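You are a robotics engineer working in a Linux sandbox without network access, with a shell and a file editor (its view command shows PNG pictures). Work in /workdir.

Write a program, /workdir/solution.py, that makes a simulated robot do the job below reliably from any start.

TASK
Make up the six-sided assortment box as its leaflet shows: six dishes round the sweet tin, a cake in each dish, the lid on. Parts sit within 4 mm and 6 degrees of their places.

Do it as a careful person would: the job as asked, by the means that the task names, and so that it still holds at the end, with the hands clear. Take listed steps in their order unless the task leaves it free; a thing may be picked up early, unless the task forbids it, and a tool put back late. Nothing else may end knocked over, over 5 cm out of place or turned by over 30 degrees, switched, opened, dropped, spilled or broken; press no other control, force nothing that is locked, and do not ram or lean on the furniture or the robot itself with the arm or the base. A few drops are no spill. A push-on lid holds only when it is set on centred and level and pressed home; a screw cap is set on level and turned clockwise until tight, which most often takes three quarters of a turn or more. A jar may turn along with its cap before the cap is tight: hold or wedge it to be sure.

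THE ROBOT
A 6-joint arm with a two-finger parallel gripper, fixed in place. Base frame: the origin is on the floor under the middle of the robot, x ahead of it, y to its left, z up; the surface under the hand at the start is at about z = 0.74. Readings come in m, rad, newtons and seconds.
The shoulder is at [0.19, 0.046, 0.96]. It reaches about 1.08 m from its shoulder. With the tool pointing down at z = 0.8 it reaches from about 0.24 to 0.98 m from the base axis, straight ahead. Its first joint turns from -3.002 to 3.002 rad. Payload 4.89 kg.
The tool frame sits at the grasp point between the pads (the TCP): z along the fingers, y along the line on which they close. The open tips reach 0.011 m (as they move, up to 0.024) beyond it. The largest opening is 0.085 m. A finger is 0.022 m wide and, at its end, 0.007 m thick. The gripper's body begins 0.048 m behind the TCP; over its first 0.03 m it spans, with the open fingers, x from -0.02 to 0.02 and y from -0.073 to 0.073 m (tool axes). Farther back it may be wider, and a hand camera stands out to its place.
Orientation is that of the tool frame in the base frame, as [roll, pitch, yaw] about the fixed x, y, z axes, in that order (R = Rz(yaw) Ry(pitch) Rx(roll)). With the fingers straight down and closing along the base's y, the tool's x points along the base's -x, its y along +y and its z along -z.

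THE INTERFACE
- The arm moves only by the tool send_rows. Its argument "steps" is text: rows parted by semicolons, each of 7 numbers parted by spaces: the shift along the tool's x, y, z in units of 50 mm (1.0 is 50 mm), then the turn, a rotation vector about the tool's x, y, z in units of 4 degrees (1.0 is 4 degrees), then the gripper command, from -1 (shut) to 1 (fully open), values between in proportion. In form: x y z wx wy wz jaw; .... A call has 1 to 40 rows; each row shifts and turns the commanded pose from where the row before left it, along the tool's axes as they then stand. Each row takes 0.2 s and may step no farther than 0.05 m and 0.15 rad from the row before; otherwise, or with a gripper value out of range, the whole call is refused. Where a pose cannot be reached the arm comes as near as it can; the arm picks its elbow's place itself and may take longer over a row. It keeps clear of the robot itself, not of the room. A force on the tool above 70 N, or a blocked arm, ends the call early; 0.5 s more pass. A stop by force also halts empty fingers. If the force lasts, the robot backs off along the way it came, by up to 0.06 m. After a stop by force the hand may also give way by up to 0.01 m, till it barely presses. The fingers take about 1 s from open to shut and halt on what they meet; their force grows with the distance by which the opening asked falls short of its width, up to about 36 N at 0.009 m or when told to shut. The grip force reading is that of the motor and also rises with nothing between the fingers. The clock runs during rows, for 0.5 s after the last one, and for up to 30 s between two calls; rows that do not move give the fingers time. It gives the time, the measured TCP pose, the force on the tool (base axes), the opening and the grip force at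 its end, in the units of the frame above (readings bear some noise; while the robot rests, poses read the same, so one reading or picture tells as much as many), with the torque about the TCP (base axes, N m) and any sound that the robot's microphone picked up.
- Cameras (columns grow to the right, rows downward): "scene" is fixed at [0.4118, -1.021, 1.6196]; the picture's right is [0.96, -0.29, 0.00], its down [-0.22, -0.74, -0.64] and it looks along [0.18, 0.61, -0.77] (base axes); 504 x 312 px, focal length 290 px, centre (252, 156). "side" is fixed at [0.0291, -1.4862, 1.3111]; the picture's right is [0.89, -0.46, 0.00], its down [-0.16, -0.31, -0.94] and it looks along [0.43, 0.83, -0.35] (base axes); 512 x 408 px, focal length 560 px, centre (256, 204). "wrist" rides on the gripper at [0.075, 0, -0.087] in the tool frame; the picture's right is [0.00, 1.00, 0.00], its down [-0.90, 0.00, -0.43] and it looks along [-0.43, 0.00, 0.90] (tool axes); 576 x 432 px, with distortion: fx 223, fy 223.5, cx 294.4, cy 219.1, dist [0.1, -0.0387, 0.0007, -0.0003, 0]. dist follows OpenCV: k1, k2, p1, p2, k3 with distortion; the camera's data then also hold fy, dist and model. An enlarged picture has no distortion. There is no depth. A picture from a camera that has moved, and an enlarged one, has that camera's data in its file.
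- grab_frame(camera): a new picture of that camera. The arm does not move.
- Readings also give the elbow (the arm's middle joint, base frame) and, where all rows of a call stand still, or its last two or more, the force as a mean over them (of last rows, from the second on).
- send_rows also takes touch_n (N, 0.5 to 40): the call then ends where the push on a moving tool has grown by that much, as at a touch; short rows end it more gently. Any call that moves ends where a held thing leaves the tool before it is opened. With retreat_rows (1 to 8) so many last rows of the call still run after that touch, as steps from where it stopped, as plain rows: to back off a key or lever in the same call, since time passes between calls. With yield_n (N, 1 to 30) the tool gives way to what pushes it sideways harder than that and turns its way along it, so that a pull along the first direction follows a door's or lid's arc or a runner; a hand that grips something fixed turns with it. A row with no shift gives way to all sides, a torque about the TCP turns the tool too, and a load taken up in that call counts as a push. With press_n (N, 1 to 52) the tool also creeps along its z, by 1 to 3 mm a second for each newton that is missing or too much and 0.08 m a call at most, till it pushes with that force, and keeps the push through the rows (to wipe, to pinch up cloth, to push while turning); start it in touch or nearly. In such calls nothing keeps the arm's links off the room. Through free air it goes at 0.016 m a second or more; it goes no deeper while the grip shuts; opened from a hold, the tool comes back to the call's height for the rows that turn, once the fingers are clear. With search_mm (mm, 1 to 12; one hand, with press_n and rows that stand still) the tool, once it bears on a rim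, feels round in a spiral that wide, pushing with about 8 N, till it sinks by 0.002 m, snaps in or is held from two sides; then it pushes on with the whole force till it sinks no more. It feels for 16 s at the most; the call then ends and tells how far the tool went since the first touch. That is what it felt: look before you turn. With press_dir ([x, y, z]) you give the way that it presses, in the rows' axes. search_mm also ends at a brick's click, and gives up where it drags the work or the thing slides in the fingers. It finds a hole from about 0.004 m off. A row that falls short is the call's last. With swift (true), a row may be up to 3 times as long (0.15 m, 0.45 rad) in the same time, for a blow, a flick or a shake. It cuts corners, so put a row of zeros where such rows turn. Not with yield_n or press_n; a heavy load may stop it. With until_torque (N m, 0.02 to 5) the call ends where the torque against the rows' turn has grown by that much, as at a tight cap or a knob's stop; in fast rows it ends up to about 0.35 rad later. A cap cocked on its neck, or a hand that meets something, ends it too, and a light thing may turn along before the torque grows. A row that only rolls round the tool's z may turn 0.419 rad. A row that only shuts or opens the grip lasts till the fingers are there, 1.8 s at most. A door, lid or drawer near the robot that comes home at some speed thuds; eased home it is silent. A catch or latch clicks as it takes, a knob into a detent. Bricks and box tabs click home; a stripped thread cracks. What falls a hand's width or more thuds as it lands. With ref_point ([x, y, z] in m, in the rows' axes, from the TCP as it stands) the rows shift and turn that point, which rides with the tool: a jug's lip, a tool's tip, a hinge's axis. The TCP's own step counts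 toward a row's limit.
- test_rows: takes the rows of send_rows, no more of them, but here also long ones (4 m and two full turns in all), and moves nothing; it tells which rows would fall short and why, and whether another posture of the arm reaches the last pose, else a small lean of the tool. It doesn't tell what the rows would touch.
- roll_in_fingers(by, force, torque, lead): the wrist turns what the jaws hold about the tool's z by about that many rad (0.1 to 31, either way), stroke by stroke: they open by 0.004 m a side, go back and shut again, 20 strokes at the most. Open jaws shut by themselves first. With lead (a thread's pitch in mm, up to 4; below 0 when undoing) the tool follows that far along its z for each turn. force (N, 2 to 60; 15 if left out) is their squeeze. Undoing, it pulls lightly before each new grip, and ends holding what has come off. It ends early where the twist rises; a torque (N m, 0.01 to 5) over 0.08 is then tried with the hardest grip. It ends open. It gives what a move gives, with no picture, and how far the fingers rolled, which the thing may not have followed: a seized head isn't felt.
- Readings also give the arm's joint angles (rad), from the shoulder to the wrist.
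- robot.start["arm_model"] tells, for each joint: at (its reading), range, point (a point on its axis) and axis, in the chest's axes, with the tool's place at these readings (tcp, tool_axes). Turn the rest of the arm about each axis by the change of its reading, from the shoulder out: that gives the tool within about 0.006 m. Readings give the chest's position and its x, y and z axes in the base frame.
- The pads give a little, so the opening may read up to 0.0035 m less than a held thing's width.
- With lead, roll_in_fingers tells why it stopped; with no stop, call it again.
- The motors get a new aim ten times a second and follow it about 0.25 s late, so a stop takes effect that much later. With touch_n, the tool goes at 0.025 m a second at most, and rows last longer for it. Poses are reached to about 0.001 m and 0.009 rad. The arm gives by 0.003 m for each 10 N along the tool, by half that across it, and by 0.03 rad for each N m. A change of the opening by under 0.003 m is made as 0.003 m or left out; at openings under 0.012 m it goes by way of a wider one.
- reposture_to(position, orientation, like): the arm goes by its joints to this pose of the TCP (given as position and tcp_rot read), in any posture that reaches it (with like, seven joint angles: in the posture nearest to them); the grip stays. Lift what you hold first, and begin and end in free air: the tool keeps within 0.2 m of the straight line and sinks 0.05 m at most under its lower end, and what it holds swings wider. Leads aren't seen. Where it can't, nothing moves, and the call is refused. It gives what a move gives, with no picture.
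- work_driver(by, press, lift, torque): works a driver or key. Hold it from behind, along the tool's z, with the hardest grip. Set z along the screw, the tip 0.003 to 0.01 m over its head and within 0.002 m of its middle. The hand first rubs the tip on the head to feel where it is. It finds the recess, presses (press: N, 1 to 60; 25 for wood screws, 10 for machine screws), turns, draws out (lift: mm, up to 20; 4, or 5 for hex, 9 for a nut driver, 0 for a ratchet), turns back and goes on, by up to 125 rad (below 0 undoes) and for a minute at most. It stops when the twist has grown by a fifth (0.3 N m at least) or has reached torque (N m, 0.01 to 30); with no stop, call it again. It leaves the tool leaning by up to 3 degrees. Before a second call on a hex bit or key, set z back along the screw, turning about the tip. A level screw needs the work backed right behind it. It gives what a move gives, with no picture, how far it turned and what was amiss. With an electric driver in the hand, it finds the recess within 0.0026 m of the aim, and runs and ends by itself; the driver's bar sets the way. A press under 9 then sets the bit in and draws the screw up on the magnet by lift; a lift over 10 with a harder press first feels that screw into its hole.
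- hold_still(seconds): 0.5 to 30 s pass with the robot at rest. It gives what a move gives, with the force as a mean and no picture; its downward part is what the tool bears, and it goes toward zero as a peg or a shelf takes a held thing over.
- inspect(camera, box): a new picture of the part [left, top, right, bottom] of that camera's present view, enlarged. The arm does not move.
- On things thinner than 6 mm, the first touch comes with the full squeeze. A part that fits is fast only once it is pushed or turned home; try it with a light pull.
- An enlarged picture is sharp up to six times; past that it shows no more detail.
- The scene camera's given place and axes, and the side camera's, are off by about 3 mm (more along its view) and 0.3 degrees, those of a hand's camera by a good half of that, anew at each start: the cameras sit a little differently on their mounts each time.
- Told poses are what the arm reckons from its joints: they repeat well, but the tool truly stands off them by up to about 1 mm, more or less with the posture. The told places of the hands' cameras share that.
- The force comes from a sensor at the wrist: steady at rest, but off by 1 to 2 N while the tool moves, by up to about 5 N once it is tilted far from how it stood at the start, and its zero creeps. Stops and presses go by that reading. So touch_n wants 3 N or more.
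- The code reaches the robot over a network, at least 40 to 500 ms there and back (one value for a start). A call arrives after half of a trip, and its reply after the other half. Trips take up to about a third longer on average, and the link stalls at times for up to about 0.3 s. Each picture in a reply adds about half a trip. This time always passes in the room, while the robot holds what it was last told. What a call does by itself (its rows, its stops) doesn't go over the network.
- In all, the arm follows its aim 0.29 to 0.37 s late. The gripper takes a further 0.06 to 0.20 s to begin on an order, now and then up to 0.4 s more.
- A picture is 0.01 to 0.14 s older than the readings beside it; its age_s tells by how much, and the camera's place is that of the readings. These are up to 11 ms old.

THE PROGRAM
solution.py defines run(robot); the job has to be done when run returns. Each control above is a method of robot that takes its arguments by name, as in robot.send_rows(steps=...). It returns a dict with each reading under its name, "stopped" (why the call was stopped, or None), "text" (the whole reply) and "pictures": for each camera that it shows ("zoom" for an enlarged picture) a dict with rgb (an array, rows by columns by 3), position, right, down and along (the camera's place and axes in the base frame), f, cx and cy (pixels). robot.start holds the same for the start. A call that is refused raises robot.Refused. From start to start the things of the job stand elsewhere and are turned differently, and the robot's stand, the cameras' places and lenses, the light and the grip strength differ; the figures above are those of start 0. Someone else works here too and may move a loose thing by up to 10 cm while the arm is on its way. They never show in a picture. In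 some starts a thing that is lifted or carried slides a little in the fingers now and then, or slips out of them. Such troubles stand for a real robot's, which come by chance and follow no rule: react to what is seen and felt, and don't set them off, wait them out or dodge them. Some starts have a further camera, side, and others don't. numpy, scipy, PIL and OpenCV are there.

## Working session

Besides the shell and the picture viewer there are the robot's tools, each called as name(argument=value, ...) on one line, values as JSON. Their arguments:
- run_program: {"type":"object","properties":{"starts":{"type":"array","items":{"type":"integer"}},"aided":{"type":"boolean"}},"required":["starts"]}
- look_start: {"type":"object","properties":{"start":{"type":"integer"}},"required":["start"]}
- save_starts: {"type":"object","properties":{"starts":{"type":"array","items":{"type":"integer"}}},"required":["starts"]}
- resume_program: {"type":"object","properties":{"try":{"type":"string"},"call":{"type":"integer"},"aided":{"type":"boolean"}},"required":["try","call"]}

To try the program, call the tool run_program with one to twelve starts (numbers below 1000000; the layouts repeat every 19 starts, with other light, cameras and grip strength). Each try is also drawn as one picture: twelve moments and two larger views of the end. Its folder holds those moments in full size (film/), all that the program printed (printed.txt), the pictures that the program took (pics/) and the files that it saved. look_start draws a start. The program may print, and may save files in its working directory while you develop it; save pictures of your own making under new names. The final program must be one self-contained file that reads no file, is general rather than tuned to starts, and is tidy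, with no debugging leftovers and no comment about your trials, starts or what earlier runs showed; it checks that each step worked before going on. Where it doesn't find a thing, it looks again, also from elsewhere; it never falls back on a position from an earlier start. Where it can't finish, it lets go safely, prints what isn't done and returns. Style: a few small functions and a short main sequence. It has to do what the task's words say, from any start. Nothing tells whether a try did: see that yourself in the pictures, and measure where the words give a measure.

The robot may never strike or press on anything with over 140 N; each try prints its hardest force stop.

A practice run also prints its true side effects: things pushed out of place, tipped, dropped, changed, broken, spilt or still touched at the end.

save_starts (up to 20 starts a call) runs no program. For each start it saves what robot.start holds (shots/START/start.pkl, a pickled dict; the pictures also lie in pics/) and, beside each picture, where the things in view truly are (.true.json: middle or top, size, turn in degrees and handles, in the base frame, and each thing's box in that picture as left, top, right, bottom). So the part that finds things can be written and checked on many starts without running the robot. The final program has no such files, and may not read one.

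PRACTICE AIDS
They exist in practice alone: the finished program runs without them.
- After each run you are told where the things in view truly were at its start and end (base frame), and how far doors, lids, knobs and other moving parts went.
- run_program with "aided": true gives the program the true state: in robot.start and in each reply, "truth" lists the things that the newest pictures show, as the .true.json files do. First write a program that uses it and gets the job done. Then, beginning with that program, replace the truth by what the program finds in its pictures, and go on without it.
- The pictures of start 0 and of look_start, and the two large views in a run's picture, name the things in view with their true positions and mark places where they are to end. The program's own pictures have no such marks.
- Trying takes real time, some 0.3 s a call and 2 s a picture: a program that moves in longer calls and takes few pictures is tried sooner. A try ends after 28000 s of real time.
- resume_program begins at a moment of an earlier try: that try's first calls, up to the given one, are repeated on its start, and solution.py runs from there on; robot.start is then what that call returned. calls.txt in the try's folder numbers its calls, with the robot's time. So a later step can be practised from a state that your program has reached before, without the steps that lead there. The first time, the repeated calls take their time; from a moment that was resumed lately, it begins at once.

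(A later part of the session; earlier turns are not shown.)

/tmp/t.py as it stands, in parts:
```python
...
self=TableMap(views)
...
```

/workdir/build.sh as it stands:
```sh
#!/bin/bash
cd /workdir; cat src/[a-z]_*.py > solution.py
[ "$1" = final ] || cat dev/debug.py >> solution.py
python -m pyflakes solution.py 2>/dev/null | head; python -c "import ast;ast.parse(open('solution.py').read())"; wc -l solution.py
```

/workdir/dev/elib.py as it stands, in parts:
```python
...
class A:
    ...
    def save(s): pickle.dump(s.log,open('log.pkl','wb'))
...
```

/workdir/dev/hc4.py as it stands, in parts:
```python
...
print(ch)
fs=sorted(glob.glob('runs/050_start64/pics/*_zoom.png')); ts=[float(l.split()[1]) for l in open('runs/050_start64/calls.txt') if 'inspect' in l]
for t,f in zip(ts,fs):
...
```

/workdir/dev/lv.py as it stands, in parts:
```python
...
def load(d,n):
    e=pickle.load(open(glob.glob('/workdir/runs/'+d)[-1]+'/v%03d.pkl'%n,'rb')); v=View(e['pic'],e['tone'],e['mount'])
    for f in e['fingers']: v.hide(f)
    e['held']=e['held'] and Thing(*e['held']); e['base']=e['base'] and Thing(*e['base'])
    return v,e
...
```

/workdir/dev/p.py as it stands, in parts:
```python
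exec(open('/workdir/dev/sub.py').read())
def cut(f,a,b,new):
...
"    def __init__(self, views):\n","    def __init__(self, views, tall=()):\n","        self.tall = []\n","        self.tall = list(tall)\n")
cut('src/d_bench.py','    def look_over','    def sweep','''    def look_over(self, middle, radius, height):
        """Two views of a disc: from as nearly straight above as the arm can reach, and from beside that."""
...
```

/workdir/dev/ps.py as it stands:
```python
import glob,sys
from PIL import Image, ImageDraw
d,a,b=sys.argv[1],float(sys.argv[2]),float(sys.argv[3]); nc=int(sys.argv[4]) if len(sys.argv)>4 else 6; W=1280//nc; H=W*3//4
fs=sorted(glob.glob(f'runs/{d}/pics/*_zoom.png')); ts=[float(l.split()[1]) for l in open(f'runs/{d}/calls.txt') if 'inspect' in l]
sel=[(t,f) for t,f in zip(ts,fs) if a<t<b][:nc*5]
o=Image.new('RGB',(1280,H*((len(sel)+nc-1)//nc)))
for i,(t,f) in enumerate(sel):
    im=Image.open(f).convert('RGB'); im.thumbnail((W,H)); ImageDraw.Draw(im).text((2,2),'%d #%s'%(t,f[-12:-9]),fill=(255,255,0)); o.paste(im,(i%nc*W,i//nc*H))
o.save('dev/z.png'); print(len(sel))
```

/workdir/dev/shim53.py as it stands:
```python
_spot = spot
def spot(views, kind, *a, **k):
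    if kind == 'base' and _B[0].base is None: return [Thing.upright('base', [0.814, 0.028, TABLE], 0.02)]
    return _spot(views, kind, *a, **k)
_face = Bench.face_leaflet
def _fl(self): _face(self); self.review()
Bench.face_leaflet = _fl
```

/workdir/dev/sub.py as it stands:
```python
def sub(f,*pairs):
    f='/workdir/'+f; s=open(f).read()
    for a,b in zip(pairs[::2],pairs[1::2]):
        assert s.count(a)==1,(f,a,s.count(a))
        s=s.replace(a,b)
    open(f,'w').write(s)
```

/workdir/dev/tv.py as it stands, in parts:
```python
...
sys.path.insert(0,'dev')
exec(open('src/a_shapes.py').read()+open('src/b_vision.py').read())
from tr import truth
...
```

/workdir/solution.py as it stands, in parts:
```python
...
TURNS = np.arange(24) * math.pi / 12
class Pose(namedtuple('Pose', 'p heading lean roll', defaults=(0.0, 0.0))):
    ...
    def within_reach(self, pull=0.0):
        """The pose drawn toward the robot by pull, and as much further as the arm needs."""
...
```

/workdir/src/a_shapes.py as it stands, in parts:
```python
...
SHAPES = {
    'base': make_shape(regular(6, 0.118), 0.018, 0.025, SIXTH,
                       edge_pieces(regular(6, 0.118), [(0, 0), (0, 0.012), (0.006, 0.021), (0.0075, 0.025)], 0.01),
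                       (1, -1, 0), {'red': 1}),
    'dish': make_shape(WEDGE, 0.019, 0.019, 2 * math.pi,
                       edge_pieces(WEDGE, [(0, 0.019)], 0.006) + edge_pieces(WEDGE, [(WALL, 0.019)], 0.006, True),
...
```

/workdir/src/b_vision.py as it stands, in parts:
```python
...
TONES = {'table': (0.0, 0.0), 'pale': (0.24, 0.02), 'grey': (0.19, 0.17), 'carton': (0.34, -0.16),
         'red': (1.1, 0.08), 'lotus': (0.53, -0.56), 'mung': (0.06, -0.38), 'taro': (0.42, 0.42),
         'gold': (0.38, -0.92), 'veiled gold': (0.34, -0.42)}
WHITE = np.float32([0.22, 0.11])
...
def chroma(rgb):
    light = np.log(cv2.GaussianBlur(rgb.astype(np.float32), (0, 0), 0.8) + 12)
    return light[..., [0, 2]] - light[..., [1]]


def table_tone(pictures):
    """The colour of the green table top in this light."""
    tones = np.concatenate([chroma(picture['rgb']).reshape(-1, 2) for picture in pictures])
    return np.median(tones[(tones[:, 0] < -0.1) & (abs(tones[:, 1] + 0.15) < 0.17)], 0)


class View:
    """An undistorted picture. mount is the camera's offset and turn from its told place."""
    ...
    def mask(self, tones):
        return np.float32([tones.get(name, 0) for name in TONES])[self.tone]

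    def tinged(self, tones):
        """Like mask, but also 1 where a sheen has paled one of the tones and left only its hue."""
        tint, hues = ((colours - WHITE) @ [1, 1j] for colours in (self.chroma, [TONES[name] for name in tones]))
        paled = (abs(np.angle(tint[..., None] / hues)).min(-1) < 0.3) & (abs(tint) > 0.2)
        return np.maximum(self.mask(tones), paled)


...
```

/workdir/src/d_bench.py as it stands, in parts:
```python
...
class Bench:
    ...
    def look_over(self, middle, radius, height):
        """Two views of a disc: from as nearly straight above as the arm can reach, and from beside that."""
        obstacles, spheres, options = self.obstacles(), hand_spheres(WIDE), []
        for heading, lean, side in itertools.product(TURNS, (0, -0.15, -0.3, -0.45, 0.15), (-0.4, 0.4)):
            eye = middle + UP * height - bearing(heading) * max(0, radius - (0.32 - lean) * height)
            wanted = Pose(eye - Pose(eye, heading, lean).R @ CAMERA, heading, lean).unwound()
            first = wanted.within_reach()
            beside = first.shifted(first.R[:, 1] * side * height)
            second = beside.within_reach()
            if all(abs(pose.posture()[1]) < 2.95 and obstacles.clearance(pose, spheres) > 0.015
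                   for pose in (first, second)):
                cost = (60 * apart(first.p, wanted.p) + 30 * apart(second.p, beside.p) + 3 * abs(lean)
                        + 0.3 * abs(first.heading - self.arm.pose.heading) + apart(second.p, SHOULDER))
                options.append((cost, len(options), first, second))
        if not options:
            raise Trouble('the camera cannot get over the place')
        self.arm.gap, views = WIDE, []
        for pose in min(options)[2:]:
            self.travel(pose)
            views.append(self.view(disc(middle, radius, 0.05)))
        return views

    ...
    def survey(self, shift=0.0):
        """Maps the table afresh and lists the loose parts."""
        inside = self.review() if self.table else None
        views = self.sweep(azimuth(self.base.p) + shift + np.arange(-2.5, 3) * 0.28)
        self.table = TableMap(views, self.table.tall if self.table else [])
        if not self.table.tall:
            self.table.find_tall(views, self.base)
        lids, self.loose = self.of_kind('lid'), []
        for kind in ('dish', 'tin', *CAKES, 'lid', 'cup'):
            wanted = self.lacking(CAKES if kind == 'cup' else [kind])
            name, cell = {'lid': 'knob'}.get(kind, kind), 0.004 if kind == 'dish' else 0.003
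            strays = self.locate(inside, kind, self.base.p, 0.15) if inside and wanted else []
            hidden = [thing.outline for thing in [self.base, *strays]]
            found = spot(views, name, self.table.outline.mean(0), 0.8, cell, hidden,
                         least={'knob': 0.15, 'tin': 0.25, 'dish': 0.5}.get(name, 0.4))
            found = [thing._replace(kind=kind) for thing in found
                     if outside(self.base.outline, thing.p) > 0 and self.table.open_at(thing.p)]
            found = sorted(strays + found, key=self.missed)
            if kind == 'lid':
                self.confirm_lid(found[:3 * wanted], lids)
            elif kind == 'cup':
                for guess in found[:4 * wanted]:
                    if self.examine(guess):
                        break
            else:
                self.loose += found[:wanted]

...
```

View /workdir/dev/z.png

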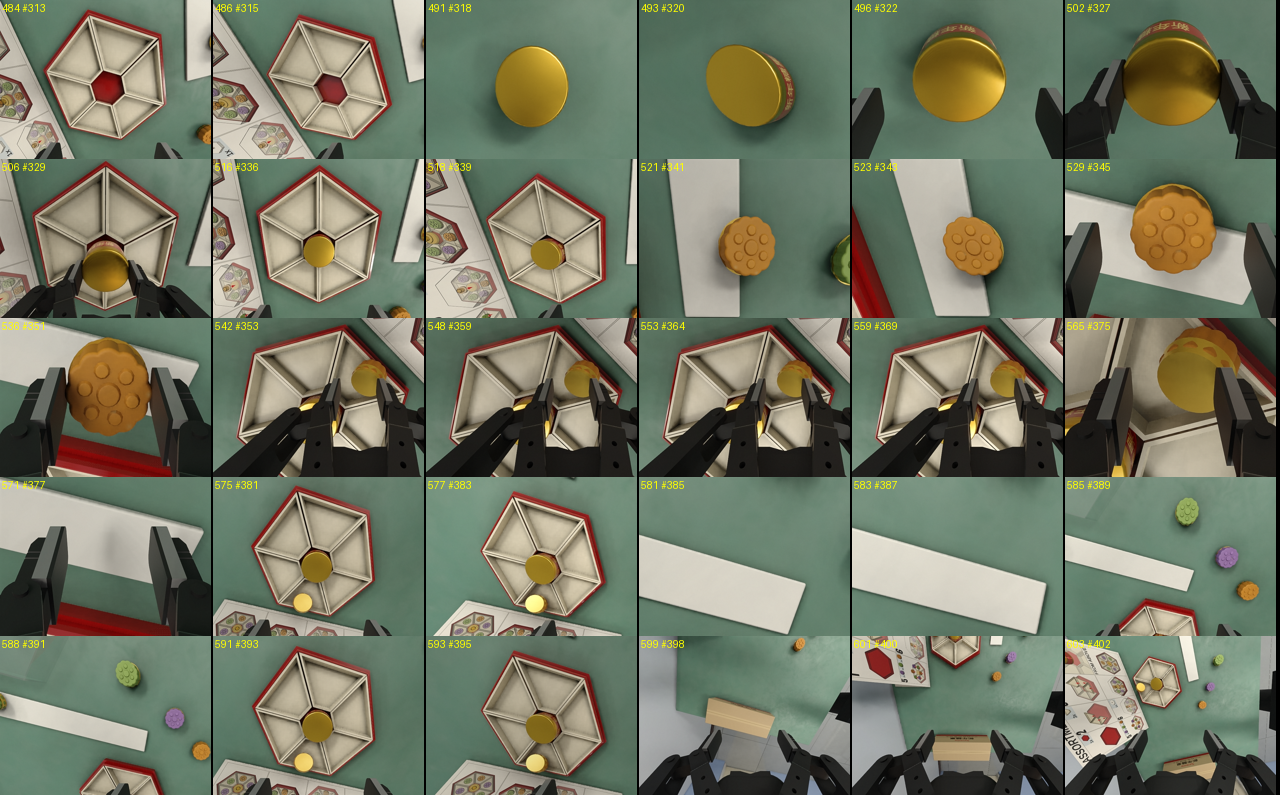

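```bash
cd /workdir; python3 dev/ps.py 051_start73 603 700 8; cat runs/051_start73/pics/353_zoom.json | head -c 500; python3 - <<'E'
exec(open('/workdir/dev/lv.py').read())
from PIL import Image
np.set_printoptions(precision=2)
tone=table_tone([dict(rgb=np.array(Image.open('runs/051_start73/pics/000_wrist.png').convert('RGB')))])
im=np.array(Image.open('runs/051_start73/pics/375_zoom.png').convert('RGB')); h,w=im.shape[:2]
v=View(dict(rgb=im,position=[0,0,0],right=[1,0,0],down=[0,1,0],along=[0,0,1],f=500,cx=0,cy=0),tone,np.zeros(6)); s=np.s_[int(h*.3):int(h*.7),int(w*.37):int(w*.63)]
print('\n',v.mask(SHAPES['lotus'].tones)[s].mean(),v.tinged(SHAPES['lotus'].tones)[s].mean(),np.percentile(np.hypot(*(v.chroma[int(h*.1):int(h*.9),int(w*.3):int(w*.42)]-WHITE).T),[5,50,95]))
E
```

```text
22
{"position": [0.8729, -0.2933, 0.9307], "right": [0.708, -0.7062, 0.0012], "down": [-0.7038, -0.7053, 0.0852], "along": [-0.0593, -0.0612, -0.9964], "f": 327.7, "cx": 395.4, "cy": 134.6, "age_s": 0.096}
 0.30486766 0.7056237 [0.11 0.16 0.67]
```

View /workdir/dev/z.png

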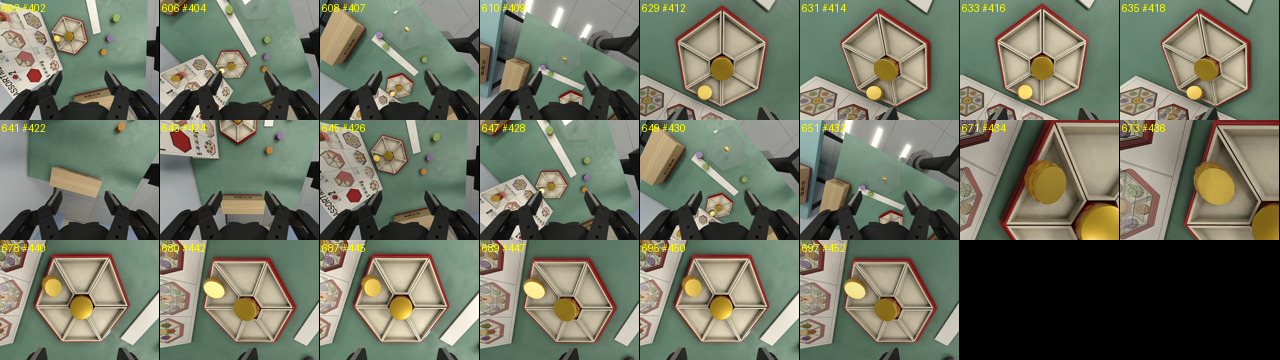

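```bash
cd /workdir && python3 - <<'E'
exec(open('dev/sub.py').read())
sub('src/b_vision.py','''        tint, hues = ((colours - WHITE) @ [1, 1j] for colours in (self.chroma, [TONES[name] for name in tones]))
        paled = (abs(np.angle(tint[..., None] / hues)).min(-1) < 0.3) & (abs(tint) > 0.2)
        return np.maximum(self.mask(tones), paled)
''','''        tint, full = ((colour - WHITE) @ [1, 1j] for colour in (self.chroma, TONES[max(tones, key=tones.get)]))
        return np.maximum(self.mask(tones), (abs(np.angle(tint / full)) < 0.3) & (abs(tint / full) > 0.53))
''','has paled one of the tones and left only its hue','has paled the main tone and left its hue')
sub('src/d_bench.py','''        for heading, lean, side in itertools.product(TURNS, (0, -0.15, -0.3, -0.45, 0.15), (-0.4, 0.4)):
''','''        leans, sides, pulls = (0, -0.15, -0.3, -0.45, 0.15), (-0.4, 0.4), (0, 0.05, 0.1)
        for heading, lean, side, pull in itertools.product(TURNS, leans, sides, pulls):
''','first = wanted.within_reach()','first = wanted.within_reach().within_reach(pull)','as the arm can reach, and','as the arm can get, and')
exec(open('/workdir/dev/lv.py').read())
from PIL import Image
def sc(d,f,s):
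    tone=table_tone([dict(rgb=np.array(Image.open(f'runs/{d}/pics/000_wrist.png').convert('RGB')))])
    im=np.array(Image.open(f).convert('RGB')); h,w=im.shape[:2]
    v=View(dict(rgb=im,position=[0,0,0],right=[1,0,0],down=[0,1,0],along=[0,0,1],f=500,cx=0,cy=0),tone,np.zeros(6))
    return round(float(v.tinged(SHAPES['lotus'].tones)[int(h*s[0]):int(h*s[1]),int(w*s[2]):int(w*s[3])].mean()),2)
print('empty',sc('051_start73','runs/051_start73/pics/375_zoom.png',(.3,.7,.37,.63)))
fs=sorted(glob.glob('runs/050_start64/pics/*_zoom.png')); ts=[float(l.split()[1]) for l in open('runs/050_start64/calls.txt') if 'inspect' in l]
print('held',[sc('050_start64',f,(.42,.72,.4,.6)) for t,f in zip(ts,fs) if int(t) in (553,555,585,619,648)])
E
./build.sh && sed 's/\[0.814, 0.028, TABLE\], 0.02/[0.776, -0.316, TABLE], 0.0/; s/self.review()/self.review(); self.survey()/' dev/shim53.py > dev/shim73.py && cat dev/shim73.py >> solution.py; awk '$2>571 && $2<582' runs/051_start73/calls.txt
```

```text
empty 0.44
held [1.0, 1.0, 1.0, 1.0]
1600 solution.py
336 571.1 s inspect
337 572.7 s send_rows
338 575.8 s send_rows
339 575.8 s inspect
340 577.8 s send_rows
341 577.9 s inspect
342 581.0 s send_rows
343 581.0 s inspect
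```

resume_program(try="051_start73", call=342)

```text
start 73: the program ran to its end; ended at 1152 s after 332 calls; force stops 0; side effects: none; picture: runs/052_start73/film.png
truly, at the start (base frame, m): assortment box base middle [0.774, -0.315, 0.752], turned -90.0 degrees; wedge dish middle [0.482, 0.016, 0.749], turned -95.0 degrees; wedge dish middle [0.592, -0.008, 0.749], turned -85.0 degrees; wedge dish middle [0.708, -0.076, 0.749], turned 73.0 degrees; wedge dish middle [0.714, 0.087, 0.749], turned -102.0 degrees; wedge dish middle [0.856, -0.055, 0.749], turned -86.0 degrees; wedge dish middle [0.923, 0.117, 0.749], turned 123.0 degrees; lotus cake middle [0.565, -0.144, 0.755], turned 59.0 degrees; mung bean cake middle [0.449, -0.34, 0.755], turned -77.0 degrees; taro cake middle [0.506, -0.229, 0.755], turned -98.0 degrees; lotus cake middle [0.549, -0.349, 0.76], turned -118.0 degrees; mung bean cake middle [0.572, -0.623, 0.761], turned -109.0 degrees; taro cake middle [0.543, -0.702, 0.759], turned 139.0 degrees; round sweet tin middle [0.73, -0.634, 0.762], turned -94.0 degrees; assortment box lid middle [0.78, -0.585, 0.778], turned -60.0 degrees; cake board middle [0.582, -0.51, 0.743], turned -90.0 degrees
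truly, at the end (base frame, m): assortment box base middle [0.776, -0.316, 0.752], turned -90.0 degrees; wedge dish middle [0.706, -0.315, 0.754], turned 90.0 degrees; wedge dish middle [0.741, -0.255, 0.754], turned 30.0 degrees; wedge dish middle [0.846, -0.316, 0.754], turned -90.0 degrees; wedge dish middle [0.741, -0.377, 0.754], turned 150.0 degrees; wedge dish middle [0.81, -0.255, 0.754], turned -30.0 degrees; wedge dish middle [0.811, -0.376, 0.754], turned -150.0 degrees; lotus cake middle [0.701, -0.315, 0.764], turned 31.0 degrees; mung bean cake middle [0.812, -0.251, 0.764], turned -90.0 degrees; taro cake middle [0.738, -0.251, 0.764], turned -91.0 degrees; lotus cake middle [0.85, -0.315, 0.764], turned -89.0 degrees; mung bean cake middle [0.738, -0.382, 0.764], turned -89.0 degrees; taro cake middle [0.813, -0.381, 0.764], turned 91.0 degrees; round sweet tin middle [0.776, -0.315, 0.767], turned -93.0 degrees; assortment box lid middle [0.775, -0.316, 0.79], turned -90.0 degrees; cake board middle [0.582, -0.51, 0.743], turned -90.0 degrees
t 1152 views 123 packed 14
```

```bash
cd /workdir; ./build.sh final; python3 - <<'E'
import glob,numpy as np
from PIL import Image, ImageDraw
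d='051_start80'
fs=sorted(glob.glob(f'runs/{d}/pics/*_zoom.png')); ts=[float(l.split()[1]) for l in open(f'runs/{d}/calls.txt') if 'inspect' in l]
sel=[]
for t,f in zip(ts,fs):
    if not 400<t<800: continue
    a=np.array(Image.open(f).convert('RGB').resize((40,30)),float)
    g=(a[...,2]<.45*a[...,1])&(a[...,0]>a[...,1])&(a[...,0]<1.4*a[...,1])
    if g.mean()>.055: sel.append((t,f))
sel=sel[:24]; o=Image.new('RGB',(1280,120*((len(sel)+7)//8)))
for i,(t,f) in enumerate(sel):
    im=Image.open(f).convert('RGB'); im.thumbnail((160,120)); ImageDraw.Draw(im).text((2,2),'%d'%t,fill=(255,0,0)); o.paste(im,(i%8*160,i//8*120))
o.save('dev/z.png')
E
```

```text
1440 solution.py
```

View /workdir/dev/z.png

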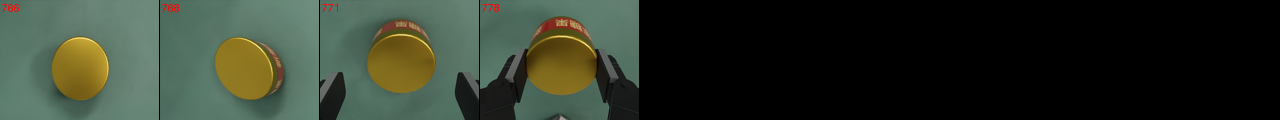

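```bash
cd /workdir && python3 - <<'E'
import glob,json,numpy as np
from PIL import Image, ImageDraw
d='051_start80'
fs=sorted(glob.glob(f'runs/{d}/pics/*_zoom.png')); ts=[float(l.split()[1]) for l in open(f'runs/{d}/calls.txt') if 'inspect' in l]
sel=[(t,f) for t,f in zip(ts,fs) if 400<t<765 and json.load(open(f[:-4]+'.json'))['position'][2]<0.99][-14:]
o=Image.new('RGB',(1280,137*((len(sel)+6)//7)))
for i,(t,f) in enumerate(sel):
    im=Image.open(f).convert('RGB'); im.thumbnail((182,137)); ImageDraw.Draw(im).text((2,2),'%d'%t,fill=(255,0,0)); o.paste(im,(i%7*182,i//7*137))
    j=json.load(open(f[:-4]+'.json')); print(t,j['position'],np.round(j['along'],2))
o.save('dev/z.png')
E
```

```text
517.1 [0.7862, -0.322, 0.9604] [ 0.31  0.3  -0.9 ]
553.7 [0.7759, -0.3889, 0.9426] [ 0.31  0.3  -0.9 ]
573.2 [0.8502, -0.3848, 0.9617] [ 0.22  0.37 -0.9 ]
575.2 [0.7737, -0.3409, 0.9611] [ 0.21  0.37 -0.9 ]
611.5 [0.7757, -0.3883, 0.9422] [ 0.3  0.3 -0.9]
617.9 [0.7743, -0.3892, 0.9516] [ 0.31  0.31 -0.9 ]
642.6 [0.8487, -0.3837, 0.9603] [ 0.3   0.31 -0.9 ]
644.6 [0.7873, -0.3215, 0.9616] [ 0.3  0.3 -0.9]
680.8 [0.7688, -0.3739, 0.9412] [ 0.31  0.3  -0.9 ]
699.5 [0.8491, -0.3828, 0.9598] [ 0.31  0.3  -0.9 ]
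701.5 [0.7858, -0.3209, 0.9603] [ 0.3   0.31 -0.9 ]
738.8 [0.7786, -0.3806, 0.9402] [ 0.3  0.3 -0.9]
745.2 [0.7778, -0.376, 0.9525] [ 0.31  0.3  -0.9 ]
750.5 [0.6029, 0.1437, 0.9407] [ 0.29  0.29 -0.91]
```

View /workdir/dev/z.png

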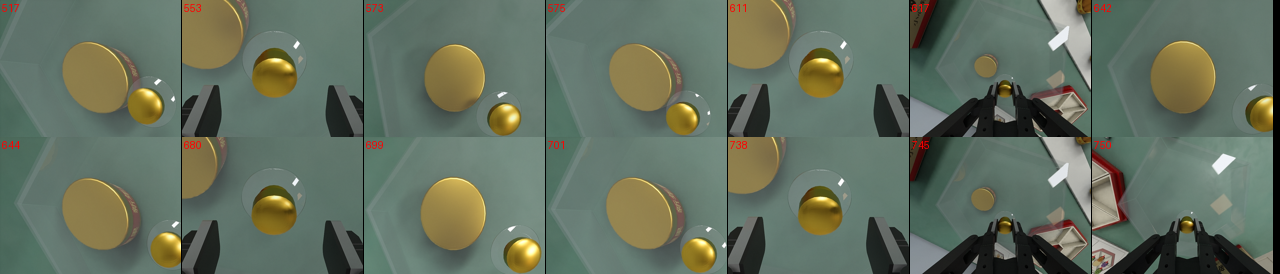

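```bash
cd /workdir && ./build.sh final && cp solution.py dev/final_053.py && rm -rf dev/bak7 && cp -r src dev/bak7 && awk 'length>120' solution.py | wc -l && python3 -c "import solution"; grep -n "open(\|pickle\|truth\|imwrite\|DEBUG" solution.py
```

```text
1440 solution.py
0
```

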